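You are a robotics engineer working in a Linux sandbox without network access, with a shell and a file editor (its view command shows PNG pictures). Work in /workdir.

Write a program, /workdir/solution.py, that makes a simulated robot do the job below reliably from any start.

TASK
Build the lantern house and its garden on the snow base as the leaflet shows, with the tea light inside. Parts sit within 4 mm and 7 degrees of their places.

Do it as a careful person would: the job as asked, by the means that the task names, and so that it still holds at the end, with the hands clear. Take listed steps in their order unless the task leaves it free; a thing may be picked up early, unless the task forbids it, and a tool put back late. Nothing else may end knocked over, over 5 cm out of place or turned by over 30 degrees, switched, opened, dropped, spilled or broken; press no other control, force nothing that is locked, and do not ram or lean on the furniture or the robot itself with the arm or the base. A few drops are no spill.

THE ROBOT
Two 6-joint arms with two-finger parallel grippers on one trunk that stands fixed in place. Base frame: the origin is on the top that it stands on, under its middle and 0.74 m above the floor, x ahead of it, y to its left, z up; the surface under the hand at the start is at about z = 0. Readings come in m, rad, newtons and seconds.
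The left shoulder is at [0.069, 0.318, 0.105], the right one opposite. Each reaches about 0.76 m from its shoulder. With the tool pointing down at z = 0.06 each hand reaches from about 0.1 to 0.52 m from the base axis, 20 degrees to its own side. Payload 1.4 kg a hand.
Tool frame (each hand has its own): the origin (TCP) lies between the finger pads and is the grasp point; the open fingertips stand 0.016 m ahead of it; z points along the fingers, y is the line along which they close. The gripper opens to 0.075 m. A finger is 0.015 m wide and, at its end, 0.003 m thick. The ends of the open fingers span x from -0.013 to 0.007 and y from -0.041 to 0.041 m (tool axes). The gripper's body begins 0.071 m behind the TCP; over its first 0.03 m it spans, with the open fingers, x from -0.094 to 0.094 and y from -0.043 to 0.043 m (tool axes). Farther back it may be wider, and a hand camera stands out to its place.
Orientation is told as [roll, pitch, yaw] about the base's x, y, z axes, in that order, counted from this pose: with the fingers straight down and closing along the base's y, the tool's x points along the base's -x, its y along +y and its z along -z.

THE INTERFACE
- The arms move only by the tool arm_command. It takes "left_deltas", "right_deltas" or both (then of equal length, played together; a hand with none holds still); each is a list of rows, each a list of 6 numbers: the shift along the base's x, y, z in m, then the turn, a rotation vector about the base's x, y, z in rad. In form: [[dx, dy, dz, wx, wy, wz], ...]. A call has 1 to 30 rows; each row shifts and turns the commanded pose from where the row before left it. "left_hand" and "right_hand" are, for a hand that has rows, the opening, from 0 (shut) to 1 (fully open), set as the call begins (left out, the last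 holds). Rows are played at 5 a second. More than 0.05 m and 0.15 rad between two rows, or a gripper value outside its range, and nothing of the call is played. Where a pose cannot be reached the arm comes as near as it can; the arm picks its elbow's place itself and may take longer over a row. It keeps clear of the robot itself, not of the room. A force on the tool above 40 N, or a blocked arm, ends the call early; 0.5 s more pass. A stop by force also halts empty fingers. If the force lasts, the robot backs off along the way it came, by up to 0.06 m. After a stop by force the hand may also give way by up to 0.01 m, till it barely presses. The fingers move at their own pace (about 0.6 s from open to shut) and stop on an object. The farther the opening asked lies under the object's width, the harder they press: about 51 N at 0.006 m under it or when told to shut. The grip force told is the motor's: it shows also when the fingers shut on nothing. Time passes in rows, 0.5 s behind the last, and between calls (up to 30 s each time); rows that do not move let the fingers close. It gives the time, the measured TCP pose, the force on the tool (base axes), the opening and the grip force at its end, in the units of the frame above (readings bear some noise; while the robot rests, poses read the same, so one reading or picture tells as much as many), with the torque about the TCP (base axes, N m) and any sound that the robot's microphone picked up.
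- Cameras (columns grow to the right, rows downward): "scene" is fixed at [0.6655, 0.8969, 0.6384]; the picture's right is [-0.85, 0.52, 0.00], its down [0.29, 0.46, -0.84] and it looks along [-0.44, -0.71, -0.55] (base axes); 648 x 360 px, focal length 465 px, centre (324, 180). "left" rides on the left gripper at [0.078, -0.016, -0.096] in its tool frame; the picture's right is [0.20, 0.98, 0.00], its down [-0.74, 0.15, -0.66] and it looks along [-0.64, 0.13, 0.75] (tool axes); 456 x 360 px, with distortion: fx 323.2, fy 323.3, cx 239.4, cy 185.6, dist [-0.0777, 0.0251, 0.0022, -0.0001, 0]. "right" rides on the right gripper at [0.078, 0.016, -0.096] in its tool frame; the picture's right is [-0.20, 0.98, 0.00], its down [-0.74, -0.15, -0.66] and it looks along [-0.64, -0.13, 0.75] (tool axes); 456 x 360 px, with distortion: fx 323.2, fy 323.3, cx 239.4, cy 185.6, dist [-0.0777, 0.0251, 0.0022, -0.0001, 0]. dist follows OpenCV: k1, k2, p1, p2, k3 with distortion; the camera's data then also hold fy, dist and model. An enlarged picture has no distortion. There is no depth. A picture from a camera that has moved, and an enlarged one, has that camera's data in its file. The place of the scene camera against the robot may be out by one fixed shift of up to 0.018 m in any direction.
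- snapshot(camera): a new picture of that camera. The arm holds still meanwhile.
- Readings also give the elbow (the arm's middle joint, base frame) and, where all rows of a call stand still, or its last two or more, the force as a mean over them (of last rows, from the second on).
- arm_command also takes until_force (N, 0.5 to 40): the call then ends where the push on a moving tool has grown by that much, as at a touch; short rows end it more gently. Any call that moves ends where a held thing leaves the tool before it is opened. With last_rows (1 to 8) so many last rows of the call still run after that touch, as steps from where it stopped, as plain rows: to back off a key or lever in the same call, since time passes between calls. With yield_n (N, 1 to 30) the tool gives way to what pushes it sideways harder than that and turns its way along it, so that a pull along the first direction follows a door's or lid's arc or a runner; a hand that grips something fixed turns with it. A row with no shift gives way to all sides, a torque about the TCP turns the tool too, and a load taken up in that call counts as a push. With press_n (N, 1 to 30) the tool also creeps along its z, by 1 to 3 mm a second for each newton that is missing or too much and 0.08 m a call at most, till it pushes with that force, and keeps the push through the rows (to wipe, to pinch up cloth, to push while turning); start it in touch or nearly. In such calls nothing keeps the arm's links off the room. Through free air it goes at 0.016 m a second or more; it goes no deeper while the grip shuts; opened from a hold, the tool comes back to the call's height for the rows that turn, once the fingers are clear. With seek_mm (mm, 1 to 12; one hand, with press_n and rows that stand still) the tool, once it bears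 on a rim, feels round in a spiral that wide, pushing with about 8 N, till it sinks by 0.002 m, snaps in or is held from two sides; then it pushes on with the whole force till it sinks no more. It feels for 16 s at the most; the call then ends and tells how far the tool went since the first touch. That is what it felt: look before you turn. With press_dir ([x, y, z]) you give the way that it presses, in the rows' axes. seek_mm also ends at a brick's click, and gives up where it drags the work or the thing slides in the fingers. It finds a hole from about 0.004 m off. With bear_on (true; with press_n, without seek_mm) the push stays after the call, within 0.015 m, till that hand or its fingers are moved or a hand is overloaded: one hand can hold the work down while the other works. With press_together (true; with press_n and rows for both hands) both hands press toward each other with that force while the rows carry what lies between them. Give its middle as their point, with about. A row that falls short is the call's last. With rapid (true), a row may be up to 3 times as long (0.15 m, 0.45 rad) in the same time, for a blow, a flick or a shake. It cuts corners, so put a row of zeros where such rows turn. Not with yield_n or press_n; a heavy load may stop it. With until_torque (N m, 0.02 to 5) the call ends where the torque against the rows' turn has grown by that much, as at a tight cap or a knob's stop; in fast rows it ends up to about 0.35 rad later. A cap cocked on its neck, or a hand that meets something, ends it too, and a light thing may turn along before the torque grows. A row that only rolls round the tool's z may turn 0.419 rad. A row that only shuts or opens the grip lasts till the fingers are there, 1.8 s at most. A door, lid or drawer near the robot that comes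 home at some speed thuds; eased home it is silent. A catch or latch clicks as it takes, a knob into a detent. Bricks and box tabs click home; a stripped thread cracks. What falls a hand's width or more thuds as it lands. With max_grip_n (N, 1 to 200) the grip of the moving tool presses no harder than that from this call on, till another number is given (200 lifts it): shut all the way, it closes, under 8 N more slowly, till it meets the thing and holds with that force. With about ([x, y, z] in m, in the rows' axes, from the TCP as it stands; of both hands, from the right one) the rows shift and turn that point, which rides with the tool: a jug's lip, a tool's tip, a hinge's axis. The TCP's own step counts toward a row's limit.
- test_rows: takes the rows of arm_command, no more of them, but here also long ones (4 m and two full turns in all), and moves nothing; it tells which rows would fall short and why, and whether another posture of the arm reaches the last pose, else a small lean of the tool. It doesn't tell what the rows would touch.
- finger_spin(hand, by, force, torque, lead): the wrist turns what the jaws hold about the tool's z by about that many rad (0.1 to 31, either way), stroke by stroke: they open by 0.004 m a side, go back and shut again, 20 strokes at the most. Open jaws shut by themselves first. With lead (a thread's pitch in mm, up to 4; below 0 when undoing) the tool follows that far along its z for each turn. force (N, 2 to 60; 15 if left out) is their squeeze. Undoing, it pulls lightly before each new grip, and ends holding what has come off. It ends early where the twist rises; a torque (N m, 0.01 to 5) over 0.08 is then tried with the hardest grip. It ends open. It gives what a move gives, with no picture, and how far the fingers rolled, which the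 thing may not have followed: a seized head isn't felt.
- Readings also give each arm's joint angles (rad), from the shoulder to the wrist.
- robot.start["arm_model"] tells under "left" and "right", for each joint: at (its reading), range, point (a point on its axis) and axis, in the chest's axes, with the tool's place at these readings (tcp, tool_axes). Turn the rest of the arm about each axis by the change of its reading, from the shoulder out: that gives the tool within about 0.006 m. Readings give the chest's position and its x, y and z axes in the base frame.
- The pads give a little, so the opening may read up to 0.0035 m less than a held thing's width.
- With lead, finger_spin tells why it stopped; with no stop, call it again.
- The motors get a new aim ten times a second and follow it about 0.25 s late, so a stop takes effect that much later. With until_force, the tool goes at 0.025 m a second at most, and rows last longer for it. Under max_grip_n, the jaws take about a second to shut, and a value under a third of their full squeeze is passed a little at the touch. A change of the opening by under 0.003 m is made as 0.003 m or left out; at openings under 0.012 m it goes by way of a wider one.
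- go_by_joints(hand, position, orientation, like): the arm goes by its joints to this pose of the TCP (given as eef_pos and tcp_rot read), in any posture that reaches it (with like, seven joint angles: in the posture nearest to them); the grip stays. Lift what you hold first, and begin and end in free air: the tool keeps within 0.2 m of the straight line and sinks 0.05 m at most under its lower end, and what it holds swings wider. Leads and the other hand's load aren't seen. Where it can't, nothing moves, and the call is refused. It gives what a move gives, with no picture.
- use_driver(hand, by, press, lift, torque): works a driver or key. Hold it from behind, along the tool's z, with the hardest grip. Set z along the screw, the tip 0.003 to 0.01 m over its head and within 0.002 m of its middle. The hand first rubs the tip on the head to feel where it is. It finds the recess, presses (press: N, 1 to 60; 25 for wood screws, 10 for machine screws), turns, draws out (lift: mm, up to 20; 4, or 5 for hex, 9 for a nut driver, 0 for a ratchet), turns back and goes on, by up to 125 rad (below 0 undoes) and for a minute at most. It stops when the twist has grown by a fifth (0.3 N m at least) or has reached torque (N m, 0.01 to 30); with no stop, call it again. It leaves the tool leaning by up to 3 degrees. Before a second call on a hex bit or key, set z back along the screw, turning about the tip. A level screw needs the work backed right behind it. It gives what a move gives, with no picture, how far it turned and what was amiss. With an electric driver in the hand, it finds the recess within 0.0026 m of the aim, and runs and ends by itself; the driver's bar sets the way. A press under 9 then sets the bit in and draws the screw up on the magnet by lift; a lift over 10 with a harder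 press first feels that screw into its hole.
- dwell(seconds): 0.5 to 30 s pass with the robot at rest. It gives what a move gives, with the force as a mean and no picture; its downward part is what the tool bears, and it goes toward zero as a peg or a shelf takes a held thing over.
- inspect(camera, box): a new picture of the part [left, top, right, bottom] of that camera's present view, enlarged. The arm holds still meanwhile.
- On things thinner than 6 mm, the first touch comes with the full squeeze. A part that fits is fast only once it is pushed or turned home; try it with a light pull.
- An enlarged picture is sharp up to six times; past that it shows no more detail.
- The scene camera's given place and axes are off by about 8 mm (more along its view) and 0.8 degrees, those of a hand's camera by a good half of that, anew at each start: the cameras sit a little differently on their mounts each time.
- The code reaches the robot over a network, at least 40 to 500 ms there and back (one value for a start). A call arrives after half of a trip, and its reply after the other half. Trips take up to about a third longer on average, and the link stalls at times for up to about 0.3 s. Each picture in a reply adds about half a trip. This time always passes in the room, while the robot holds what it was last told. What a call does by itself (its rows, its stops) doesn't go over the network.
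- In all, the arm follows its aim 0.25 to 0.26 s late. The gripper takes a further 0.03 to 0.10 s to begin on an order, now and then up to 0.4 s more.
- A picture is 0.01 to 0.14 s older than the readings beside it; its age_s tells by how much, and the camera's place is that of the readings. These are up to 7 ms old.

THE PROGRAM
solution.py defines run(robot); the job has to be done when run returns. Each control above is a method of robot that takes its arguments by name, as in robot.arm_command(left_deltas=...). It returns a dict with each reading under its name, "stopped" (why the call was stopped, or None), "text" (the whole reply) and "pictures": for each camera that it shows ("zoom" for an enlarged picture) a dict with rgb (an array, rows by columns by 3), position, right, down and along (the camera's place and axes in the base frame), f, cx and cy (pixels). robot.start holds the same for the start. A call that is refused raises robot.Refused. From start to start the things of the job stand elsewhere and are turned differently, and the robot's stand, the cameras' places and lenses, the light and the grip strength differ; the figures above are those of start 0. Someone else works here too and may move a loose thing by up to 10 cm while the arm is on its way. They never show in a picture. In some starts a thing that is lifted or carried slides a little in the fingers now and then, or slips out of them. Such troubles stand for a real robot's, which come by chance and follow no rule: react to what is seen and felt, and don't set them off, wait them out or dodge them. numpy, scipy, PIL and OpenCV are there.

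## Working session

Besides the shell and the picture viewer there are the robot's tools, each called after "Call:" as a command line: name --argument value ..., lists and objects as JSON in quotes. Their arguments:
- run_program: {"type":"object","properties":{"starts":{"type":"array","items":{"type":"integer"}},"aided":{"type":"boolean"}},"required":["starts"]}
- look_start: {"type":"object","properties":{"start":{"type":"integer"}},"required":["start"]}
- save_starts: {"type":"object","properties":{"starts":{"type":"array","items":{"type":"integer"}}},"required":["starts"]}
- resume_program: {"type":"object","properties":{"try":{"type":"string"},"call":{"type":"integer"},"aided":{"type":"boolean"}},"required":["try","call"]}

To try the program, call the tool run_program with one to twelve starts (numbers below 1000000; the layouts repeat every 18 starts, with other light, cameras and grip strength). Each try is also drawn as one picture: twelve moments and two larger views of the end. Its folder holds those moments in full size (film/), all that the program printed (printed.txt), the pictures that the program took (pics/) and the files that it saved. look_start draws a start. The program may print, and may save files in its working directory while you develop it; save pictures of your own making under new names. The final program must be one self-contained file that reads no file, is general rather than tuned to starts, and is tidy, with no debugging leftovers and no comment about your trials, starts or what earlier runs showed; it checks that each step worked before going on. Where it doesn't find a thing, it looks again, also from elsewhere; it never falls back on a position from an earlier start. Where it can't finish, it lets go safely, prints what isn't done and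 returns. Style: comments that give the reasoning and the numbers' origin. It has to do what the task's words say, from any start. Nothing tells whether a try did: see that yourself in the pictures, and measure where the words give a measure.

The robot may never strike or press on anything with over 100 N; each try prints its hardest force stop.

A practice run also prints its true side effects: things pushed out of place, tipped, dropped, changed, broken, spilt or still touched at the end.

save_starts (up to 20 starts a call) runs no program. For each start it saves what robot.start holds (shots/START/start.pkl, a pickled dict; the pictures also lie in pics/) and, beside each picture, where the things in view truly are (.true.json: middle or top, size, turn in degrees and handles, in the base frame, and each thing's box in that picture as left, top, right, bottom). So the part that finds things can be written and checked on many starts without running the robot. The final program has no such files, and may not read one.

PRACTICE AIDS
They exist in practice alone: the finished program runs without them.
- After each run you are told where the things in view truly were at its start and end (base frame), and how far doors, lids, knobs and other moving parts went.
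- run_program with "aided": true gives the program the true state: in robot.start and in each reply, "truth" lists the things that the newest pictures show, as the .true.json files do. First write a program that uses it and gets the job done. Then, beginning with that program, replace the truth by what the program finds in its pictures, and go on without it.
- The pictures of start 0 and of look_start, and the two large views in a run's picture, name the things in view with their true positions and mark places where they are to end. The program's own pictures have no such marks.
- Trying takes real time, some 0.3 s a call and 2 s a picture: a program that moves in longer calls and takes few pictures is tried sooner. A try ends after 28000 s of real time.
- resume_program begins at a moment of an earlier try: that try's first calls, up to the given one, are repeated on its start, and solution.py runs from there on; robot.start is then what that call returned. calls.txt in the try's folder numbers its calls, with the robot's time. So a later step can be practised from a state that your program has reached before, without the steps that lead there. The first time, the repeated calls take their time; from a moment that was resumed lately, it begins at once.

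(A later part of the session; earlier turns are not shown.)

```bash
cd /workdir && cat src/h_scene.py src/i_grasp.py
```

```text
# ---------------------------------------------------------------- finding the things

# Joint angles after the first. Surveying, the camera looks down from 0.49 m and the hand stays within 0.21 m of the foot.
SURVEYING = [-0.70, 1.62, 1.44, 1.05, 1.85]
PARKED = [-0.25, 0.75, 0.35, 1.57, 0.0]
SWEEP_END, SWEEP_STEP = 40 * DEG, 35 * DEG
# Big and plain things come first, so that they are not mistaken for the small ones.
SEARCH_ORDER = ("base", "rack", "garden block", "roof", "red gable", "left wall", "right wall", "white gable", "tall tree",
                "small tree", "tea light", "snowman", "chimney", "star", "fence", "hat")

# Doubts: how far something usually is, and at worst, from where it is thought (mm along, then degrees about, x, y and z).
# They are the misses that the arms' fitted errors leave, and the play of the parts.
UNITS = np.repeat([MM, DEG], 3)
FLAT = [3, 3, 1.5, 0.3, 0.3, 0.7], [10, 10, 2, 0.4, 0.4, 4]                      # a board that lies on the table
OTHER_ARM = [4, 4, 3, 0.5, 0.5, 0.7], [10, 10, 6, 1, 1, 2]                       # the same, seen by the other arm
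LOOSE = [3, 3, 1.5, 0.7, 0.7, 3], [6, 6, 2, 4, 4, 10]                            # a part that is to be taken
JUST_SEEN = [1.5, 1.5, 1, 0.5, 0.5, 1], LOOSE[1]
SEATED = [1.5, 1.5, 1, 0.7, 0.7, 0.7], [3, 3, 4, 4, 4, 4]                        # a part against the base
SIDELONG = [3, 3, 3, 2, 2, 1], [6, 6, 6, 8, 8, 4]                                # a part that one camera has seen
SLID = [4, 1, 4, 2, 7, 2], [9, 1, 9, 2, 25, 2]                                   # a part in the fingers, in the tool's axes
HELD = [1.5, 0.4, 1.5, 0.8, 0.8, 0.5], *SLID
SLIDING = [1, 0, 1, 0, 1, 0]                                                     # the ways in which it can move there


class Scene:
    """What is known of the table, and the looks that find it out."""

    def __init__(self, robot):
        self.arms = [Arm(robot, hand) for hand in HANDS]
        self.things = kit()
        self.base, self.leaflet = self.things["base"], self.things["leaflet"]
        self.shots, self.sightings = [], []
        self.parking = {arm: np.r_[max(arm.q[0], 0), PARKED] for arm in self.arms}
        for arm in self.arms:
            self.sightings += Shot(arm, robot.start["pictures"][arm.hand]).sight_fingers()

    def other(self, arm):
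        return self.arms[arm is self.arms[0]]

    def bodies(self, but=()):
        return [(t.body, t.pose, 0) for t in self.things.values() if t.placed and t not in but]

    def borne(self, thing):
        """What the thing bears, and where each is in its frame."""
        direct = {t: t.on_host for t in self.things.values() if t.host is thing}
        return {**direct, **{top: T @ on for t, T in direct.items() for top, on in self.borne(t).items()}}

    def whole(self, thing, parts):
        """The shape of the thing with these of the parts that it bears."""
        pieces = [piece for t, T in self.borne(thing).items() if t in parts for piece in t.body.pieces_at(T)]
        return Body(*thing.body.pieces, *pieces) if pieces else thing.body

    def obstacles(self, arm, but=(), alone=False):
        """Everything that this arm must keep clear of; `alone`, once the other is parked.

        The room's wall is right behind the leaflet."""
        other = self.other(arm)
        fixed = [(MAST, np.eye(4), 0), (FOOT, foot_pose(other.hand), 0), *UNSEEN,
                 *other.as_obstacles(0.015, self.parking[other] if alone else None)]
        if self.leaflet.found:
            fixed.append((WALL, self.leaflet.pose @ spot(0, 290, 0), 0))
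        return [(body, T, margin + arm.doubt) for body, T, margin in fixed + self.bodies([arm.load, *but])]

    def travel(self, arm, goal, but=(), rest=1):
        rows = route(arm, arm.q, goal, self.obstacles(arm, but), arm.gap, arm.cargo())
        if rows is None:
            raise Trouble(f"the {arm.hand} arm finds no free way")
        arm.play(rows, rest)

    def park(self, arm):
        if np.abs(arm.q - self.parking[arm]).max() > 0.15:
            self.travel(arm, self.parking[arm], rest=0)

    def look(self, arm, *window):
        shot = arm.look(*window)
        fixed = [(MAST, np.eye(4))] + [(FOOT, foot_pose(hand)) for hand in HANDS]
        lumps = [apply(T, lump) for body, T in fixed for lump in body.lumps]
        shot.robot_lumps = lumps + arm.lumps() + self.other(arm).lumps()
        if self.base.found:
            top = apply(self.base.pose, self.base.body.top)
            shot.balance(top[~hidden(place_of(shot.pose), top, self.bodies([self.base]))])
        self.shots.append(shot)
        return shot

    def go_to_any(self, arm, postures):
        """Go to the first of these postures that the arm can get to, and tell whether there was one."""
        for q in postures[:3]:
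            rows = route(arm, arm.q, q, self.obstacles(arm), arm.gap, arm.cargo())
            if rows is not None:
                arm.play(rows, rest=2)
                return True

    def look_from(self, arm, postures, *window):
        self.park(self.other(arm))
        return self.go_to_any(arm, postures) and self.look(arm, *window)

    def first_sweep(self):
        """Nothing is known yet, so each arm draws in over its foot and only turns from there towards the middle."""
        for arm in self.arms:
            q = arm.q
            rise = inverse(arm.hand, stepped(arm.pose, np.r_[0.03 * EZ, turn(2, -SIDE[arm.hand] * q[0])[:3, :3] @ EY * -0.12]))[0]
            arm.play(paced(arm.hand, dense([q, rise, [q[0], -0.5, 1.6, 1.3, *q[4:]], [q[0], *SURVEYING]])))
        for arm in self.arms:
            start = arm.q[0]
            for swing in np.linspace(start, SWEEP_END, int(np.ceil((SWEEP_END - start) / SWEEP_STEP)) + 1):
                arm.play(paced(arm.hand, dense([arm.q, [swing, *SURVEYING]])), rest=2)
                self.look(arm)
            arm.play(paced(arm.hand, dense([arm.q, [self.parking[arm][0], *SURVEYING], self.parking[arm]])), rest=0)

    def within_reach(self, poses):
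        x, y, z = place_of(poses).T
        return (x > -0.15) & (np.hypot(x - arm_foot("left")[0], np.maximum(np.abs(y) - arm_foot("left")[1], 0)) < 0.68)

    def sight_base(self, shot):
        """Find the base in one picture, however the camera may point, and keep what that tells about the arm."""
        def possible(T):
            near = norm(place_of(T) - place_of(self.base.pose)) < 0.12 if self.base.found else self.within_reach(T)
            return near & (np.abs(T[:, 2, 3]) < 0.06) & (tilt_of(T) < 0.15)

        poses = refine([shot], self.base, guesses([shot], self.base.body, self.base.rests, 3000), possible, 0.07, 3)[0]
        starts = [T @ guise for T in poses for guise in self.base.guises] + [self.base.pose] * self.base.found
        fits = [Fit(self.base.body, T, [shot], [0.03] * 3 + [0.1] * 3, shot.pose, (16, 10, 7, 6, 4, 3, 2)) for T in starts]
        fit = max(fits, key=Fit.merit, default=None)
        if fit and fit.support > 0.75 and fit.count > 170:
            self.sightings.append(Sighting(shot.arm, shot, fit, inverse(shot.arm.hand, shot.reading)[0]))
            self.base.pose = calibrate(self.arms, self.sightings, self.base.pose if self.base.found else fit.pose)
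            for each in self.shots:
                each.locate()

    def sighted(self, arm):
        return [s.q for s in self.sightings if s.arm is arm and s.q is not None]

    def calibrate_arm(self, arm, wanted=4):
        """Look at the base from postures that differ as much as may be."""
        wanted += len(self.sighted(arm))
        for _ in range(8):
            points = apply(self.base.pose, self.base.body.top[::3])
            q, shown = views(arm, points, self.obstacles(arm), (0.22, 0.55))
            novelty = cdist(q, np.reshape(self.sighted(arm) + [arm.q], (-1, 6))).min(1)
            shot = self.look_from(arm, q[np.argsort(-np.minimum(shown.mean(1), 0.7) * 6 - np.minimum(novelty, 2))])
            if shot:
                self.sight_base(shot)
            if len(self.sighted(arm)) >= wanted:
                arm.doubt = 0
                return

    def search(self, thing, shots, near=None):
        """The likeliest pose of a thing that rests on the table, with what it bears, and how well the pictures bear it out."""
        def possible(T):
            return self.within_reach(T) if near is None else norm((place_of(T) - place_of(near))[:, :2]) < thing.body.radius + 0.03

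        borne = self.borne(thing)
        for shot in shots:
            shot.known = shot.table.copy()
            shot.explain(shot.robot_lumps, (BLACK, SLATE, WHITE))
            for t in self.things.values():
                if t.found and t is not thing and t not in borne:
                    shot.explain([apply(t.pose, lump) for lump in t.body.lumps], None if t.printed else t.body.paints)
        sought = Thing(thing.name, self.whole(thing, borne), guises=2) if borne else thing
        poses = refine(shots, sought, guesses(shots, sought.body, sought.rests, 3000), possible, keep=3)[0]
        if len(sought.guises) == 2 > len(sought.turns):
            poses = (poses[:2, None] @ sought.guises).reshape(-1, 4, 4)
        best = None, 0
        for T in poses:
            fit = Fit(sought.body, T, shots, [0.02, 0.02, 0.002, 0.01, 0.01, 0.2], reaches=(8, 6, 4, 3), obstacles=self.bodies([thing, *borne]))
            score = fit.support * agreement(shots, sought.body, fit.pose[None], 0.1 * sought.body.radius)[0]
            if score > best[1]:
                best = fit.pose, score
        return best

    def look_at(self, thing, T, arm=None, towards=None, side=np.zeros(3)):
        """A slanting picture of the thing if it has pose T, from near by or else enlarged.

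        If it may be, it is taken by the given arm, not far from its posture `towards`, and from the thing's given side."""
        near = np.array([0.17, 0.27]) + 1.3 * thing.body.radius
        for arms, distances in (([arm] if arm else self.arms, near), (self.arms, (near[0], 0.7))):
            options = []
            for each in arms:
                screens = self.bodies([thing, *self.borne(thing), each.load])
                q, shown, lines = viewpoints(each, apply(T, thing.body.dots), distances, self.obstacles(each, alone=True), screens)
                shown = shown.mean(1)
                way = norm((q - (towards if each is arm else each.q)) * JOINT_LEVER)
                prices = (way + 2 * np.abs(unit(lines)[:, 2] - 0.8) - 2 * shown - 2 * unit(lines) @ T[:3, :3] @ side
                          + norm(lines) + bool(each.load))
                options += [(price, each, posture) for price, posture in zip(prices[shown > 0.3], q[shown > 0.3])]
            for _, each, posture in sorted(options, key=lambda option: option[0])[:4]:
                shot = self.look_from(each, [posture], apply(T, thing.body.middle[None])[0], thing.body.radius + 0.08)
                if shot:
                    return shot

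    def find(self, thing, first):
        """Search the pictures from number `first` on, and make sure of the best guess from near by."""
        T, score = self.search(thing, self.shots[first:])
        shot = score > 0.02 and self.look_at(thing, T)
        if shot:
            T0, s0 = T, score
            T, score = self.search(thing, [shot], T)
            print("find", thing.name, round(s0, 2), round(score, 2), T is not None and (place_of(T) - place_of(T0)).round(3))
            if score > 0.12:
                thing.put(None, T)
        return thing.found

    def missing(self):
        return [thing for thing in map(self.things.get, SEARCH_ORDER) if thing.root is thing and not thing.found]

    def take_stock(self, first):
        """Find all that is missing, in the pictures from number `first` on and in as many more as it takes."""
        for thing in self.missing():
            shot = thing.placed and self.look_at(thing, thing.pose)
            if shot and self.track(thing, shot, FLAT, least=0.6):
                thing.lost = False
        for attempt in range(16):
            missing = self.missing()
            if not missing:
                return
            if not any([self.find(thing, first) for thing in missing]):
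                points = self.table_points()
                if missing[0].placed:
                    points = points[norm((points - place_of(missing[0].pose))[:, :2]) < 0.15 + 0.05 * attempt]
                self.look_around(points, self.shots[first:])
        raise Trouble(f"the {missing[0].name} is nowhere to be seen")

    def survey(self):
        self.first_sweep()
        for shot in self.shots:
            self.sight_base(shot)
        if not self.base.found:
            raise Trouble("the base is nowhere to be seen")
        self.leaflet.pose = self.search(self.leaflet, [shot for shot in self.shots if self.sighted(shot.arm)])[0]
        for arm in self.arms:
            self.calibrate_arm(arm)
        self.leaflet.pose = self.search(self.leaflet, self.shots)[0]
        if not self.leaflet.found:
            raise Trouble("the leaflet is nowhere to be seen")
        self.take_stock(0)

    def fit(self, thing, shot, doubts, frame=None, least=0.4, rider=None, hints=()):
        """Fit a thing near where it is thought to be, along with the plates in its slots and another rider, if given.

        Gives False if it is not there, and None if too little of it is in view to say. It is off by about the first of the
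        doubts unless a later one clearly explains the picture better; they hold about its foot unless a frame is given."""
        frame = pose(p=place_of(thing.pose)) if frame is None else frame
        roofed = self.things["roof"].host is thing           # the roof may make the walls lean
        riders = [t for t in self.borne(thing) if t.name in SLOTS and not roofed or t is rider]
        body, screens = self.whole(thing, riders), self.bodies([thing, *riders]) + self.other(shot.arm).as_obstacles(0)
        zoom = np.clip(shot.lens.focal[0] / norm(place_of(shot.pose) - place_of(frame)) / 1600, 1, shot.lens.focal[0] / 300)
        best, enough = None, max(30, 500 * thing.body.radius)
        for doubt, count, good, wider in zip(doubts * UNITS, (3, 9, 9), (0.7, 0.55, 0), (1, 1.7, 2.2)):
            starts = [thing.pose, *hints, *moved(thing.pose, doubt * RANDOM.normal(size=(count, 6)), frame)]
            fit = max((Fit(body, thing.pose, [shot], doubt, frame, (8, 6, 4, 3, 2), screens, T, wider * zoom) for T in starts), key=Fit.merit)
            if best is None or fit.merit() > 1.2 * best.merit():
                best, wide = fit, best is not None
            if best.support > good or best.expected < enough:  # in a sliver, a wide look takes a shadow's edge for the thing's
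                break
        fit = best
        d = step_between(np.eye(4), inv(frame) @ fit.pose @ inv(thing.pose) @ frame)
        print("   track", shot.arm.hand[0], thing.name, "WIDE" * wide, round(fit.support, 2), fit.count, (d[:3] / MM).round(1), (d[3:] / DEG).round(1))
        shot.fits = getattr(shot, "fits", []) + [(t.name, inv(shot.pose) @ fit.pose @ T, fit.support) for t, T in {thing: np.eye(4), **self.borne(thing)}.items() if t is thing or t in riders]
        if best.expected < enough:
            return best if best.support > 0.7 else None
        return best.support > least and best

    def track(self, thing, shot, *args, **options):
        """Move the thing to where the picture shows it."""
        fit = self.fit(thing, shot, *args, **options)
        if fit:
            thing.pose = fit.pose
        return fit

    def anchor(self, thing, shot, *args, **options):
        """Move the picture's camera till it shows the thing where that is thought to be."""
        fit = self.fit(thing, shot, *args, **options)
        if fit:
            shot.pose = thing.pose @ inv(fit.pose) @ shot.pose
        return fit

    def table_points(self):
        """Places on the table, within reach, where a loose thing could stand. The leaflet's stand begins at its foot."""
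        x, y = combinations(np.arange(-0.1, 0.72, 0.03), np.arange(-0.69, 0.7, 0.03))
        points = np.stack([x, y, 0.02 + 0 * x], 1)
        taken = UNSEEN + [(WALL, self.leaflet.pose @ spot(0, y, 0), 0) for y in (290, 600)] + [(MAST, np.eye(4), 0)]
        taken += [(STAND, self.leaflet.pose, 0)] + [(FOOT, foot_pose(hand), 0) for hand in HANDS]
        return points[self.within_reach(pose(p=points)) & (clearance(points[:, None], np.zeros(1), taken) > 0.01)]

    def look_around(self, points, shots, distances=(0.3, 0.45)):
        """Take the picture that shows most of those points that the shots show least.

        A point that proved to be hidden is wanted less too, as it may be hidden from everywhere."""
        wanted = np.ones(len(points))
        for shot in shots:
            eye = place_of(shot.pose)
            covered = hidden(eye, points + 0.01 * EZ, self.bodies() + [(MAST, np.eye(4), 0)])
            wanted *= 1 - shot.shows(shot.pixels(points)) * np.clip(1.8 - 2.4 * norm(points - eye), 0, 0.9) * (1 - 0.4 * covered)
        options = []
        for arm in self.arms:
            q, shown = views(arm, points, self.obstacles(arm), distances)
            gain = (shown @ wanted) * (1 if self.shots[-1].arm is arm else 0.8)
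            if len(q) and not arm.doubt:
                options.append((gain.max(), arm, q[np.argsort(-gain)]))
        for _, arm, postures in sorted(options, key=lambda option: -option[0]):
            shot = self.look_from(arm, postures)
            if shot:
                return shot


# ---------------------------------------------------------------- how to hold a part

LEANS = np.arange(-100, 101, 5) * DEG                    # about the closing line; below 0 the camera sinks
SPARE = 0.012                                            # the fingers open this much wider than the part
BACK = 0.05                                              # the hand comes in, and leaves, along the fingers from this far
LIFT, HOVER = 0.013, 0.028                               # over its seat, a part is clear of it; and it is carried


def shortfall(value, least, enough):
    """A price that is nil from `enough` on, 1 at `least` and endless below."""
    return np.where(value < least, np.inf, np.clip((enough - value) / (enough - least), 0, 1) ** 2)


def eased(arm, tools, most):
    """These poses, leant outward by up to `most` where the wrist would otherwise be near its stop."""
    axis = np.cross(unit((place_of(tools) - arm_foot(arm.hand)) * LEVEL), EZ)
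    options = np.stack([stepped(tools, np.concatenate([0 * axis, share * most * axis], -1)) for share in (0, 0.3, 0.6, 1)])
    best = np.minimum(arm.reach(options)[1], 0.15).argmax(0)
    return np.take_along_axis(options, np.array(best)[None, ..., None, None], 0)[0]


def backed(arm, tools, share=1.0):
    return eased(arm, tools @ shift(z=-share * BACK), share * 0.25)


def raised(arm, tools, aside=np.zeros(3)):
    return eased(arm, pose(p=aside + HOVER * EZ) @ tools, 0.1)


class Holds:
    """The ways in which an arm can hold a thing: tool poses in the thing's frame, by grip and lean, and by turn."""

    def __init__(self, arm, thing, obstacles):
        self.arm, self.thing, self.obstacles, self.known = arm, thing, obstacles, {}
        frames, self.widths, tips, price = (np.repeat(x, len(LEANS), 0) for x in zip(*thing.grips))
        leans = np.tile(LEANS, len(thing.grips))
        self.tools = thing.guises @ (frames @ turn(1, leans) @ FINGERS_DOWN @ pose(p=tips[:, None] * EZ - FINGERTIP))[:, None]
        self.prices = np.zeros(self.tools.shape[:2])
        for k, width in enumerate(self.widths):
            balls = tool_balls(arm.hand, width + 2 * MM)
            free = clearance(apply(self.tools[k], balls[:, :3]), balls[:, 3], [(thing.body, np.eye(4), 0)])
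            foot = place_of(inv(self.tools[k, 0] @ arm.mount))
            self.prices[k] = price[k] + shortfall(free, 0.3 * MM, 0.6 * MM) + (np.arctan2(norm(foot[:2]), foot[2]) / 0.5) ** 2

    def prices_at(self, T, aside=np.zeros(3)):
        return station_prices(self.arm, self.thing, T, T @ self.tools, self.widths, self.prices, self.obstacles, aside)

    def leaving(self, seat):
        """The price of leaving the thing on the seat with each hold, in the best of its turns."""
        if seat not in self.known:
            prices = self.prices_at(seat.pose, seat.aside)
            self.known[seat] = np.min([np.roll(prices, k, 1) + price for k, price in enumerate(turning_prices(self.thing, seat))], 0)
        return self.known[seat]


def station_prices(arm, thing, T, tools, widths, prices, obstacles, aside):
    """Add to these prices what it costs to take the thing from pose T with each tool pose, or to leave it there."""
    reach = norm((place_of(tools) - arm_foot(arm.hand))[..., :2])
    prices = prices + (np.pi - tilt_of(tools)) ** 2 + (reach / 0.55) ** 4
    rooms, free = np.ones_like(prices), np.ones_like(prices)
    itself = [(thing.body, T, -4 * MM)]
    for way, more in ((lambda x: x, []), (lambda x: shift(z=LIFT) @ x, []), (lambda x: raised(arm, x, aside), []),
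                      (lambda x: backed(arm, x, 0.5), itself), (lambda x: backed(arm, x), itself)):
        for width in np.unique(widths):
            k = np.nonzero(np.isfinite(prices) & (rooms > 0.04) & (free > 2 * MM) & (widths == width)[:, None])
            if len(k[0]):
                q, room = arm.reach(way(tools[k]))
                rooms[k] = np.minimum(rooms[k], room)
                free[k] = np.minimum(free[k], np.minimum(*gaps(arm, q, obstacles + more, width + SPARE)))
    return prices + 3 * shortfall(rooms, 0.04, 0.3) + 4 * shortfall(free, 2 * MM, 0.01)


def turning_prices(thing, seat):
    """What it costs to leave a thing on the seat in each of its guises: one that looks the wrong way is taken once more."""
    angle = np.abs(yaw_of(thing.guises))
    return np.where(angle > 1e-3, 8 + 3 * angle, 0) * (thing.has_face and seat is thing.home)
```

```bash
cd /workdir && wc src/j_job.py && sed -n 1,330p src/j_job.py
```

```text
  453  2974 25500 src/j_job.py


# ---------------------------------------------------------------- seating a part

# A chamfer of 1.2 mm leads a tab or peg in, and the hand lands to about 0.7 mm. A picture tells a seat's place as well
# as that across the line of sight, but worse along it, so the other arm watches from the side. Then the part is dabbed
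# onto its seat, each time where the mouth is now likeliest to be, till it sinks.
LEAD_IN, TOUCH = 1.2 * MM, 0.6 * MM
DAB_HEIGHT, DAB_DEPTH = 4 * MM, 5.5 * MM                 # the arm gives 2 mm a newton, so a dab that misses presses with 2 N


def blur(shot, fit, frame, doubt):
    """The covariance, about the frame, of a fitted pose, or the given doubt where there is no fit.

    An outline that is a little off changes the size, and so the distance that the thing seems to have."""
    if not fit:
        return np.diag((doubt * UNITS) ** 2)
    line = place_of(shot.pose) - place_of(frame)
    share = EDGE_BIAS / min(0.06, norm(np.ptp(fit.outlines[0].points, axis=0)) / 2)
    bias = block_diag(spread_about(line, share * norm(line), EDGE_BIAS), spread_about(line, share / 2, share * 2))
    return spread_in(frame, fit.spread, fit.frame) + bias


class Seating:
    """Brings an arm's load onto its target. Places are those of the load's foot, counted from the middle of the seat's mouth."""

    def __init__(self, job, arm, guise):
        self.job, self.arm, self.thing, self.seat, self.guise = job, arm, arm.load, arm.load.target, guise
        self.bottom = -self.seat.depth * EZ
        self.watcher, self.side_on_host = None, None     # the other arm, and its camera's pose against the seat's board
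        self.spread = None                               # the covariance of the foot's place
        self.nudge = np.zeros(3)                         # makes up for what the dabs have been landing off

    def tool(self, foot):
        return self.seat.pose @ pose(p=foot - self.bottom) @ self.guise @ inv(self.thing.on_host)

    def foot(self, tool=None):
        """The foot's place now, or with the tool at another pose."""
        return place_of(inv(self.seat.pose) @ (self.thing.pose if tool is None else tool @ self.thing.on_host)) + self.bottom

    def post_watcher(self):
        """Send the other arm where it sees much of the part and of the seat, across the own camera's line of sight and best
        along the fingers' closing line."""
        job, thing, host, other = self.job, self.thing, self.seat.host, self.job.other(self.arm)
        poised = self.tool(DAB_HEIGHT * EZ)
        rim = apply(host.pose, host.body.edges[:, 0])
        rim = rim[np.argsort(norm(rim - place_of(self.seat.pose)))[:120:4]]
        screens = job.bodies([thing, host]) + self.arm.as_obstacles(0, self.arm.reach(poised)[0])
        q, shown, lines = viewpoints(other, np.vstack([rim, apply(poised @ thing.on_host, thing.body.dots)]), (0.25, 0.75),
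                                     job.obstacles(other) + self.arm.as_obstacles(0.035), screens)
        own = unit(place_of(poised @ self.arm.mount) - place_of(self.seat.pose))
        seen = 1.5 * shown[:, :len(rim)].mean(1) + 2.5 * shown[:, len(rim):].mean(1)
        prices = norm(lines) - seen - np.abs(unit(lines) @ poised[:3, 1]) + 2 * (unit(lines) @ own) ** 2
        if not len(q): print("  nowatch", other.hand)
        if job.go_to_any(other, q[np.argsort(prices)]):
            self.watcher = other
            k = prices.argmin();print("  watch", len(q), shown[k, :30].mean().round(2), shown[k, 30:].mean().round(2), norm(lines[k]).round(2), (unit(lines[k]) @ poised[:3, :3]).round(2), (unit(lines[k]) @ own).round(2))

    def sight_seat(self, shot, side):
        """Move the seat to where the own camera sees it, and the watcher's camera to match. Gives both fits."""
        job, host, mouth = self.job, self.seat.host, pose(p=place_of(self.seat.pose))
        own = job.track(host.root, shot, FLAT, mouth, rider=host)
        if self.side_on_host is not None:
            side.pose = host.root.pose @ self.side_on_host
        other = side and job.anchor(host.root, side, OTHER_ARM, mouth, 0.5, rider=host)
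        if not (own or other) and False in (own, other):
            host.root.lose()
            raise Trouble(f"the {host.root.name} is not where it was")
        if other:
            self.side_on_host = inv(host.root.pose) @ side.pose
        return (job.track(host, shot, SEATED), side and job.anchor(host, side, SEATED)) if host.host else (own, other)

    def sight(self, doubts=HELD):
        """See where the part is against its seat, and how well that is known. Tells whether any camera saw it.

        The own camera sees a plate edge on, so it seeks a large slide only where the watcher does not show it."""
        job, thing, host = self.job, self.thing, self.seat.host
        frame, tool = pose(p=place_of(thing.pose)), self.arm.pose if thing.host is self.arm else None
        shot = job.look(self.arm)
        side = self.watcher and job.look(self.watcher, apply(thing.pose, thing.body.middle[None] / 2)[0], 0.05 + 0.6 * thing.body.radius)
        own_seat, side_seat = self.sight_seat(shot, side) if host else (None, None)
        other = side_seat and job.fit(thing, side, SIDELONG, least=0.5)
        slid = [moved(thing.pose, step_in(tool, thing.pose, other.pose) * SLIDING, tool)] if other and tool is not None else []
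        own = job.track(thing, shot, doubts[:1] if other else doubts, tool, hints=slid)
        part_spread, seat_spread = blur(shot, own, frame, SIDELONG[0]), blur(shot, own_seat, frame, FLAT[0])
        spread = part_spread + seat_spread
        if other:                                            # a Kalman step, shared out between the part and its seat
            weight = np.linalg.inv(spread + blur(side, side_seat, frame, None) + blur(side, other, frame, None))
            apart = step_in(frame, thing.pose, other.pose)
            T = moved(thing.pose, part_spread @ weight @ apart, frame)
            host.root.pose = moved(host.root.pose, -seat_spread @ weight @ apart * [1, 1, 1, 0, 0, 1], frame)
            thing.pose = T
            print("   fused", (spread @ weight @ apart / UNITS).round(1), ((apart - spread @ weight @ apart) / UNITS).round(1), round(np.sqrt(apart @ weight @ apart), 1))
            spread = (spread - spread @ weight @ spread) * max(1, apart @ weight @ apart / 6)
        self.spread = self.seat.pose[:3, :3].T @ spread[:3, :3] @ self.seat.pose[:3, :3]
        job.robot.compare(self)
        return bool(own or other)

    def may_be_home(self, slack):
        """Whether the last look lets the foot be within about `slack` of the seat's bottom."""
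        miss = self.foot() - self.bottom
        return miss @ np.linalg.solve(4 * self.spread + slack ** 2 * np.eye(3), miss) < 1

    def approach(self):
        """Go over the seat, and again if the pictures from there show it elsewhere."""
        self.job.park(self.job.other(self.arm))
        if self.seat.host:
            self.seat.host.root.level()
        for attempt in range(3):
            above = raised(self.arm, self.tool(self.bottom), self.seat.aside)
            if attempt and norm(place_of(above) - place_of(self.arm.pose)) < 8 * MM:
                break
            self.job.travel(self.arm, self.arm.reach(above)[0], rest=2)
            if self.seat.host and not attempt:
                self.post_watcher()
            self.sight()

    def poise(self, place):
        tool = self.tool(place + DAB_HEIGHT * EZ + self.seat.own_aside / 4)
        self.arm.follow([tool], 0.004)
        self.arm.settle(tool, place_of(self.thing.on_host), 1.2 * MM)
        self.sight()

    def lower(self, place, heights, angles, firm=0):
        """Rock the part through these heights over the place. It is expected to bear from the height `firm` down."""
        pivot, presses = place_of(self.thing.on_host), np.clip(firm - heights, 0, DAB_DEPTH)[:, None]
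        sideways = self.arm.downward(pivot) @ self.seat.pose[:3, :3] * LEVEL
        self.arm.follow(rocking(self.tool(place + heights[:, None] * EZ + presses * sideways), pivot, angles), 0.004)

    def dab(self, aim, depth):
        """Touch down at the aim. The next dab makes up for half of this one's error, but does not fight an obstacle."""
        self.lower(aim + self.nudge, np.r_[[DAB_HEIGHT] * 4, np.linspace(DAB_HEIGHT, -depth, 7), [-depth] * 5],
                   [14, 11, 8, 4, 0, 0, 0, 0, 12, 14, 14, 12, 9, 5, 0, 0])
        self.nudge = np.clip(self.nudge + (aim - self.foot()) * LEVEL / 2, -1.5 * MM, 1.5 * MM)
        print("   dab", (aim / MM).round(1), (self.foot() / MM).round(1), self.arm.force)
        return self.foot()

    def lay(self):
        """Nothing guides a part that is only laid down, and the roof could slide along its ridge: it has to land right."""
        aim = np.zeros(3)
        for _ in range(6):
            self.poise(aim)
            landed = self.dab(aim, 0.7 * DAB_DEPTH)
            if landed[2] < aim[2] - 0.5 * DAB_DEPTH:
                aim[2] = landed[2]
            elif self.seat.host is None or self.sight() and norm(self.foot() * [1, 0.5, 0.3]) < 1.5 * MM:
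                return True

    def likeliest_mouth(self, misses):
        """Where to dab next, given the tool poses that were asked for and reached by the dabs that did not sink.

        The height at which they were stopped tells where along a line of sight the mouth is."""
        mouths = RANDOM.standard_t(3, (3000, 3)) @ np.linalg.cholesky(self.spread + TOUCH ** 2 * np.eye(3)).T
        odds = np.ones(len(mouths))
        if misses:
            feet = self.foot(np.array(misses))
            near = np.exp(-(norm(mouths[:, None, None, :2] - feet[..., :2]) / LEAD_IN) ** 4)
            odds = (1 - near * [0.4, 0.8]).prod((1, 2)) / (1 + ((mouths[:, 2] - np.percentile(feet[:, 1, 2], 70)) / TOUCH) ** 2) ** 1.5
        gains = np.exp(-(cdist(mouths[:600, :2], mouths[:, :2]) / LEAD_IN) ** 2) @ odds
        return np.r_[mouths[gains.argmax(), :2], np.average(mouths[:, 2], weights=odds)]

    def press_on(self, aim, place):
        """Press deeper at this place for as long as the part gives way. Tells whether it has sunk into something."""
        depth, before = self.seat.depth, aim[2]
        for pressed in np.arange(2 * DAB_DEPTH, depth + DAB_DEPTH + 2 * MM, DAB_DEPTH):
            if self.foot()[2] > before - LEAD_IN:
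                break
            before = self.foot()[2]
            heights = -np.minimum(pressed - np.r_[3.6, 1.8, [0] * 6] * MM, depth + 4 * MM)
            self.lower(np.r_[place[:2], aim[2]], heights, [10, 12, 14, 12, 9, 5, 0, 0], -depth)
            print("     on", (self.foot() / MM).round(1), self.arm.force)
        return self.foot()[2] < aim[2] - 0.6 * depth

    def insert(self):
        """Dab till the part sinks, and see that it has sunk into its seat. A host that stands on the base itself, the roof or
        the snowman, may move with each dab: it is looked at each time, and dragged back."""
        host = self.seat.host
        wobbly, aim, misses = host.host is not None, np.zeros(3), []
        for count in range(20):
            if wobbly or count % 5 == 0:
                self.poise(aim)
            if not count:
                first_place = place_of(host.on_host @ self.seat.on_host)
            aim = self.likeliest_mouth(misses)
            landed = self.dab(aim, DAB_DEPTH)
            misses.append([self.tool(aim), self.arm.pose])
            sunk = self.press_on(aim, aim if wobbly else landed)
            if sunk:
                self.sight()
                sunk = self.may_be_home(3.5 * MM)
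                print("   home", sunk, ((self.foot() - self.bottom) / MM).round(1), self.arm.force)
            on_base = host.on_host @ self.seat.on_host
            drift = (place_of(on_base) - first_place) @ on_base[:3, :3] * LEVEL
            if wobbly and norm(drift) > 1.5 * MM:
                print("     back", (drift / MM).round(1))
                self.lower(self.foot() - drift, np.full(6, -3 * MM), [10, 12, 9, 5, 0, 0])
            if sunk:
                return True
            if self.foot()[2] < aim[2] - 2 * LEAD_IN:
                self.arm.follow([self.tool(np.r_[self.foot()[:2], aim[2] + DAB_HEIGHT])], 0.003)

    def sits(self):
        """Whether the part, once let go, is on its seat, with a margin against the 4 mm and 7 degrees allowed."""
        seen, miss = self.sight(SEATED), self.thing.miss(self.seat)
        print("   sits", seen, self.may_be_home(2.7 * MM), (miss / UNITS).round(1))
        if not (seen and self.may_be_home(2.7 * MM)) or norm(miss[3:5]) > 4.5 * DEG:
            return False
        if self.thing.has_face and self.seat is self.thing.home:
            self.job.sight_face(self.thing)
            if abs(self.thing.miss(self.seat)[5]) > 4 * DEG:
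                return False
        self.thing.on_host = self.seat.on_host @ (np.eye(4) if self.seat is self.thing.home else self.guise)
        return True


# ---------------------------------------------------------------- building

FRONT = -EY
RELAY = 6                                                # the price of setting a part down on the way and taking it anew


class Job(Scene):
    def __init__(self, robot):
        super().__init__(robot)
        self.parts = [thing for thing in self.things.values() if thing.grips]
        self.undone = list(self.parts)

    def spare_seats(self, thing):
        """Free seats that fit the thing and, unless it stands on a tab or peg, free places on the table to lay it as it lay.

        The table's edges are not known, but it surely reaches from one thing on it to another."""
        others = [t for t in self.things.values() if t.placed and t is not thing]
        places = np.array([place_of(t.pose) for t in others if t.grips])
        seats = [seat for seat in thing.spares if norm(places - place_of(seat.pose)).min() > 0.015]
        if not thing.spares or tilt_of(thing.rest) > 1:
            ends = RANDOM.choice([place_of(t.pose) for t in others] + [arm_foot(hand) for hand in HANDS], (400, 2)) * LEVEL
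            middles = ends[:, 0] + RANDOM.random((400, 1)) * (ends[:, 1] - ends[:, 0])
            room = clearance(middles[:, None] + 0.01 * EZ, np.zeros(1), self.obstacles(self.arms[0], [thing]), 0.2) - thing.body.radius
            middles = middles[np.argsort(-np.minimum(room, 0.06) + 0.05 * norm(middles - place_of(thing.home.pose)))[:16]]
            centred = pose(p=-apply(thing.rest, thing.body.middle[None])[0] * LEVEL) @ thing.rest
            seats += [Seat(None, pose(p=middle) @ turn(2, 2.4 * k) @ centred) for k, middle in enumerate(middles)]
        return seats

    def plan(self, thing, arms):
        """The cheapest arm and hold (tool pose in the thing, width) that serve both to take the thing and to seat it.

        Where that is dear, a spare seat may become the thing's target: from there either arm can take it anew."""
        holds = {arm: Holds(arm, thing, self.obstacles(arm, [thing], alone=True)) for arm in self.arms}
        taking = {arm: holds[arm].prices_at(thing.pose) for arm in arms}
        options = [(taking[arm] + holds[arm].leaving(thing.home), arm, thing.home) for arm in arms]
        if min(prices.min() for prices, _, _ in options) > 2 * RELAY:
            for seat in self.spare_seats(thing):
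                onward = min((each.leaving(seat) + each.leaving(thing.home)).min() for each in holds.values())
                options += [(taking[arm] + holds[arm].leaving(seat) + RELAY + onward, arm, seat) for arm in arms]
        prices, arm, thing.target = min(options, key=lambda option: option[0].min())
        if not np.isfinite(prices.min()):
            raise Trouble(f"no hold on the {thing.name}")
        k = np.unravel_index(prices.argmin(), prices.shape)
        print("  plan", arm.hand, round(prices[k], 1), k[0] // len(LEANS), round(LEANS[k[0] % len(LEANS)] / DEG), "RELAY" * (thing.target is not thing.home))
        return arm, holds[arm].tools[k], holds[arm].widths[k[0]]

    def sight(self, thing, shot, doubts=LOOSE):
        """Make sure of a thing that is to be taken and, at first sight, of the board that it stands in."""
        if not shot:
            raise Trouble(f"there is no view of the {thing.name}")
        if thing.host and doubts is LOOSE and self.track(thing.root, shot, FLAT) is False:
            thing.root.lose()
            raise Trouble(f"the {thing.root.name} is not where it was")
        if not self.track(thing, shot, doubts):
            thing.lose()
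            raise Trouble(f"the {thing.name} is not where it was")

    def sight_face(self, thing):
        """Find which way the snowman looks, from his likeliest front. A turn that hides his face scores nothing, and
        one that expects it where it is not scores less."""
        turns, scores = turn(2, np.arange(360) * DEG), np.zeros(360)
        for _ in range(4):
            shot = self.look_at(thing, thing.pose, side=FRONT)
            self.sight(thing, shot)
            points = apply(thing.pose @ turns, FACE).reshape(-1, 3)
            plain = [(Body(*thing.body.solids[:-1]), thing.pose, 0), *self.bodies([thing])]
            shown = shot.shows(shot.pixels(points)) & ~hidden(place_of(shot.pose), points, plain)
            like = likeness(sample(shot.tones, shot.pixels(points)).reshape(360, -1, 3), FACE_PAINTS)
            scores += ((like - 0.25) * shown.reshape(360, -1)).sum(1)
            best = sum(np.roll(scores, k) for k in range(-3, 4)).argmax()
            thing.pose, scores = thing.pose @ turns[best], np.roll(scores, -best)
            print("   face", best, round(yaw_of(thing.pose) / DEG), scores[0].round(1))
            if scores[0] > 2:
                break

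    def take(self, thing):
        if thing.host is None:
            thing.rest = thing.rests[np.abs(tilt_of(thing.rests) - tilt_of(thing.pose)).argmin()]
        if thing.has_face and not thing.at_home:
            self.sight_face(thing)
        arm, hold, width = self.plan(thing, self.arms)
        self.sight(thing, self.look_at(thing, thing.pose, arm, arm.reach(backed(arm, thing.pose @ hold))[0]))
        self.park(self.other(arm))
        for _ in range(3):
            arm, hold, width = self.plan(thing, [arm])
            arm.set_gap(width + SPARE, 1)
            planned = thing.pose @ hold
            self.travel(arm, arm.reach(backed(arm, planned))[0], rest=2)
            self.sight(thing, self.look(arm), JUST_SEEN)
            tool = thing.pose @ hold
            if norm(place_of(tool) - place_of(planned)) < 5 * MM:
                break
        else:
            raise Trouble(f"the {thing.name} does not stay put")
        try:
            arm.follow([backed(arm, tool, share) for share in (1, 0.8, 0.6, 0.45, 0.3, 0.2, 0.1, 0.05)], 0.004)
            if arm.settle(tool, FINGERTIP, 1.3 * MM) > 3 * MM:
                raise Trouble(f"the fingers do not get around the {thing.name}")
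            off = step_between(np.eye(4), inv(tool) @ arm.pose)
            arm.set_gap(0, 6, max_grip_n=thing.squeeze)
            print("  grip", (off * np.repeat([1 / MM, 1 / DEG], 3)).round(1), "gap", round(arm.gap / MM, 1), width / MM)
            if not arm.holds(width):
                raise Trouble(f"the fingers missed the {thing.name}")
        except Trouble:
            self.let_go(arm, width)
            raise
        thing.host, thing.on_host = arm, inv(hold @ stepped(np.eye(4), off * SLIDING))
        arm.load, arm.load_width = thing, width
        self.lift(arm, tool)

    def lift(self, arm, tool):
        clear = shift(z=LIFT) @ tool
        arm.follow([clear, *line(clear, raised(arm, tool), 0.008, 0.04)], 0.004)

    def let_go(self, arm, width):
```

```bash
cd /workdir && sed -n '331,$p' src/j_job.py; cat dev/common.py dev/e7.py
```

```text
        """Stop pushing, open the fingers where they are, and draw them back."""
        tool = arm.pose
        arm.follow([tool] * 2, 0.004)
        arm.set_gap(width + SPARE, 3)
        arm.load = None
        arm.follow([backed(arm, tool, share) for share in (0.1, 0.2, 0.3, 0.45, 0.6, 0.8, 1, 1)])

    def best_guise(self, arm, seat):
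        """The turn in which the arm's load is best left on the seat, or None if the arm cannot leave it there."""
        thing = arm.load
        lenient = [(body, T, margin - 3 * MM) for body, T, margin in self.obstacles(arm, alone=True)]
        prices = station_prices(arm, thing, seat.pose, (seat.pose @ thing.guises @ inv(thing.on_host))[None],
                                np.array([arm.load_width]), turning_prices(thing, seat), lenient, seat.aside)[0]
        return thing.guises[prices.argmin()] if np.isfinite(prices.min()) else None

    def set_down(self, arm, seats):
        """Leave the arm's load on the first of these seats that it can reach as it is held. Tells whether it sits there."""
        thing = arm.load
        for thing.target in seats:
            guise = self.best_guise(arm, thing.target)
            if guise is not None:
                break
        else:
            raise Trouble(f"the {thing.name} cannot be set down as it is held")
        seating = Seating(self, arm, guise)
        seating.approach()
        mark(self, "over " + thing.name)
        try:
            if not (seating.insert() if thing.target.depth else seating.lay()):
                raise Trouble(f"the {thing.name} does not go into its place")
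        except Trouble:
            self.lift(arm, arm.pose)
            raise
        self.let_go(arm, arm.load_width)
        thing.put(thing.target.host, thing.target.pose @ guise)
        return seating.sits()

    def install(self, thing):
        """Bring the thing home, whatever befalls it on the way. If it will not go in as it is held, it is set down elsewhere."""
        failures = 0
        for _ in range(10):
            try:
                self.take_stock(len(self.shots) - 1)
                if thing.host not in self.arms:
                    self.take(thing)
                spares = self.spare_seats(thing)
                sits = self.set_down(thing.host, [thing.target] + spares if failures < 2 else spares + [thing.target])
                if sits and thing.target is thing.home:
                    return
                failures = 0
            except Trouble as trouble:
                print(f"{trouble}; trying again")
                failures = (failures + 1) * (thing.host in self.arms)
                self.check_loads()
        raise Trouble(f"the {thing.name} does not get into its place")

    def check_loads(self):
        for arm in self.arms:
            if arm.load and not arm.holds(arm.load_width):
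                arm.load.lose()
                arm.load = None

    def seems_placed(self, thing, shot):
        """Whether a picture, anchored on the base, shows the part within its tolerance; None if it shows too little."""
        fit = self.fit(thing, shot, SEATED)
        if not fit:
            return fit
        miss = step_in(thing.pose @ pose(p=thing.body.middle), thing.pose, fit.pose)
        print("   check", thing.name, (miss / UNITS).round(1))
        return bool(norm(miss[:3]) < 3.5 * MM and norm(miss[3:5]) < 6 * DEG)

    def strays(self):
        """The parts that later steps have put out of place. All are seen from two sides, and doubtful ones twice from near by."""
        def anchored_look(thing, side):
            shot = self.look_at(thing, thing.pose, side=side)
            return shot and self.anchor(self.base, shot, OTHER_ARM, pose(p=place_of(thing.pose))) and shot

        overviews = [anchored_look(self.base, side) for side in (FRONT + EX, FRONT - EX)]
        strays = []
        for thing in self.parts[1:]:                         # the tea light is shut in
            if False in [self.seems_placed(thing, shot) for shot in overviews if shot]:
                shots = [anchored_look(thing, side) for side in (EX, -EX)]
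                verdicts = [self.seems_placed(thing, shot) for shot in shots if shot]
                strays += [thing] * (False in verdicts and True not in verdicts)
        return strays

    def build(self):
        if not self.base.found:
            self.survey()
        for _ in range(3):
            while self.undone:
                mark(self, self.undone[0].name)
                self.install(self.undone[0])
                self.robot.judge(self, self.undone[0])
                self.undone.pop(0)
            mark(self, "end")
            strays = self.strays()
            self.undone = [thing for thing in self.parts if thing in strays or thing.host in strays]
            if not self.undone:
                return
            if self.parts.index(self.undone[0]) <= self.parts.index(self.things["roof"]):
                break                                        # these cannot be taken out without pulling the house down
        raise Trouble("parts have come out of place")

    def retire(self):
        """Set down what a hand still holds, and draw both arms back."""
        self.check_loads()
        for arm in self.arms:
            for step in (lambda: arm.load and self.set_down(arm, self.spare_seats(arm.load)), lambda: self.park(arm)):
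                try:
                    step()
                except Trouble as trouble:
                    print(trouble)


def run(robot):
    job = Job(robot)
    try:
        job.build()
        print("The lantern house and its garden are built.")
    except (Trouble, robot.Refused) as trouble:
        print(f"Stopped, as {trouble}. Not done: {', '.join(thing.name for thing in job.undone)}.")
    job.retire()


import pickle, time, traceback
np.set_printoptions(precision=4,suppress=True,linewidth=170,legacy='1.25')
NAMES={'snow base':'base','battery tea light':'tea light','red door gable':'red gable','white back gable':'white gable','picket fence':'fence','grey roof':'roof','orange chimney':'chimney','tall fir tree':'tall tree','small fir tree':'small tree','wooden snowman':'snowman','star post':'star','black top hat':'hat','garden block':'garden block','wall block':'rack','lantern house leaflet':'leaflet','side wall':'wall'}
def pack(s): return (s.rgb.astype(np.uint8),s.lens.focal,s.lens.centre,s.lens.distortion,s.pose,s.blind.astype(np.uint8),s.arm.hand,s.q,s.gap,s.reading,getattr(s,'fits',[]))
class Spy:
    def __init__(s,robot): s.r=robot;s.start=robot.start;s.Refused=robot.Refused;s.truth={};s.n=0;s.log=[];s.seen={};s.done={};s.current=None;s.damaged=None;s.note(robot.start)
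    def note(s,r):
        for x in r.get('truth',[]):
            k=NAMES.get(x['name'],x['name'])
            s.truth[k]=[y for y in r['truth'] if y['name']==x['name']]
        sc=s.__dict__.get('sc')
        if sc is None: return
        for x in r.get('truth',[]):
            k=NAMES.get(x['name'],x['name']);c=np.array(x['centre']);held=[a.load.name for a in sc.arms if a.load]
            if k=='wall':
                if not s.done.get('right wall'): continue
                k=min(('left wall','right wall'),key=lambda n:norm(place_of(sc.things[n].home.pose)-c))
            if k in held or k not in sc.things or (k==s.current and k not in s.seen): s.seen.pop(k,None);continue
            if k in s.seen and (norm(c-s.seen[k][0])>0.0025 or abs(x['tilt']-s.seen[k][1])>3):
                print('  WATCH',s.n+1,k,s.seen[k],'->',c,x['tilt'],x['yaw'])
                if s.done.get(k) and norm(c-s.done[k])>0.008: s.damaged=k
                s.seen[k]=(c,x['tilt'])
            s.seen.setdefault(k,(c,x['tilt']))
    def compare(s,se):
        try:
            th,sc=se.thing,se.job;b=s.truth['base'][0];B=standing(*b['centre'][:2],0,b['yaw']*DEG);G=B@inv(sc.base.pose)
            g=apply(G@th.pose,(th.body.middle*[0,0,1])[None])[0];S=(G@se.seat.pose)[:3,:3]
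            x=min(s.truth['wall' if 'wall' in th.name else th.name],key=lambda x:norm(x['centre']-g))
            print('   = foot',(se.foot()/MM).round(1),'true-est',((x['centre']-g)@S/MM).round(),'tilt',x['tilt'],round(tilt_of(th.pose)/DEG,1))
        except KeyError: pass
    def brief(s): return [l for l in s.last['text'].splitlines() if not l.startswith(('left','right','time','chest'))]
    def judge(s,sc,thing):
        try:
            b=s.truth['base'][0];B=standing(*b['centre'][:2],0,b['yaw']*DEG);G=B@inv(sc.base.pose)@thing.home.pose
            g=apply(G,(thing.body.middle*[0,0,1])[None])[0]
            x=min(s.truth['wall' if 'wall' in thing.name else thing.name],key=lambda x:norm(x['centre']-g))
            s.done[thing.name]=list(x['centre']);s.seen[thing.name]=(np.array(x['centre']),x['tilt'])
            print('  TRUE',((x['centre']-g)@B[:3,:3]/MM).round(),'foot',x['foot_top_z'][0],'tilt',x['tilt'],'yaw',round(wrap(x['yaw']*DEG-yaw_of(G))/DEG),'base',b['centre'][:2],b['yaw'])
        except KeyError: pass
    def __getattr__(s,k):
        def f(**kw):
            r=getattr(s.r,k)(**kw);s.note(r);s.last=r;s.n+=1
            s.log.append((k,kw,{a:b for a,b in r.items() if a!='pictures'}))
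            if k=='arm_command' and 'seek_mm' not in kw and (r['stopped'] or 'reach' in r['text']):print('  !',s.n,r['stopped'],[l[:200] for l in r['text'].splitlines() if 'reach' in l])
            if s.damaged and not globals().get('GO_ON'): raise RuntimeError('damaged '+s.damaged)
            if s.n-s.__dict__.get('since',s.n)>150: raise RuntimeError('too long')
            return r
        return f
import base64,zlib
def state_of(sc):
    name=lambda h:None if h is None else getattr(h,'name',None) or h.hand
    arms=[{k:(v.__dict__ if k=='lens' else name(v) if k=='load' else v) for k,v in a.__dict__.items() if k!='robot'} for a in sc.arms]
    things={k:(name(t.host),t.on_host) for k,t in sc.things.items()};targets={k:([t.home]+t.spares).index(t.target) for k,t in sc.things.items() if t.target in [t.home]+t.spares[:4] and t.target and t.target.host}
    return copy.deepcopy(dict(undone=[t.name for t in sc.undone],arms=arms,things=things,targets=targets,parking=[sc.parking[a] for a in sc.arms],n=sc.robot.n,truth=sc.robot.truth,extra={k:v for k,v in sc.__dict__.items() if k in('notes',)}))
def restore(cls,robot,d):
    sc=cls.__new__(cls);sc.robot=robot;sc.things=kit();sc.base,sc.leaflet=sc.things['base'],sc.things['leaflet'];sc.shots,sc.sightings,sc.arms=[],[],[]
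    for x in d['arms']:
        a=Arm.__new__(Arm);a.__dict__.update(x);a.robot=robot;a.lens=Lens.__new__(Lens);a.lens.__dict__.update(x['lens']);a.load=x['load'] and sc.things[x['load']];a.load_width=x.get('load_width',0.005);a.refused=x.get('refused',[]);sc.arms.append(a)
    by={**sc.things,**{a.hand:a for a in sc.arms},None:None}
    for k,(h,T) in d['things'].items(): sc.things[k].host,sc.things[k].on_host=by[h],T
    for k,t in sc.things.items(): t.target=([t.home]+t.spares)[d.get('targets',{}).get(k,0)]
    sc.parking=dict(zip(sc.arms,d['parking']));robot.n=d['n'];robot.truth=d['truth'];sc.__dict__.update(d['extra'])
    sc.parts=[t for t in sc.things.values() if t.grips];sc.undone=[sc.things[k] for k in d['undone']] if 'undone' in d else [t for t in sc.parts if not t.at_home]
    return sc
MARKS={}
def mark(sc,label):
    key=label
    while key in MARKS: key+='+'
    MARKS[key]=state_of(sc);sc.robot.current=label if label in sc.things else sc.robot.current;print('# mark',label,sc.robot.n,round(time.process_time()))
    if label in sc.things or label=='end': sc.robot.since=sc.robot.n
def unblob(b): return pickle.loads(zlib.decompress(base64.b64decode(b)))
def harness(robot,body):
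    robot=Spy(robot);t=time.process_time()
    if 'BLOB' in globals(): sc=restore(Job,robot,unblob(BLOB))
    else: sc=Job(robot);sc.robot=robot
    n0=robot.n;robot.sc=sc
    try: body(sc)
    except Trouble as e: print('TROUBLE',e)
    except Exception: print(traceback.format_exc()[-700:])
    print('cpu',round(time.process_time()-t),'calls',robot.n,'pics',len(sc.shots))
    pickle.dump(([pack(s) for s in sc.shots],[('none',{},{})]*n0+robot.log,{k:t.pose for k,t in sc.things.items() if t.found},[(a.errors,a.nominal_mount) for a in sc.arms]),open('out.pkl','wb'))
    pickle.dump(MARKS,open('marks.pkl','wb'))
def body(sc):
    if 'BLOB' in globals():
        for t in sc.parts:
            if t not in sc.undone: print(t.name,end='');sc.robot.judge(sc,t)
    sc.build();sc.retire();print('BUILT')
def run(robot): harness(robot,body)
```

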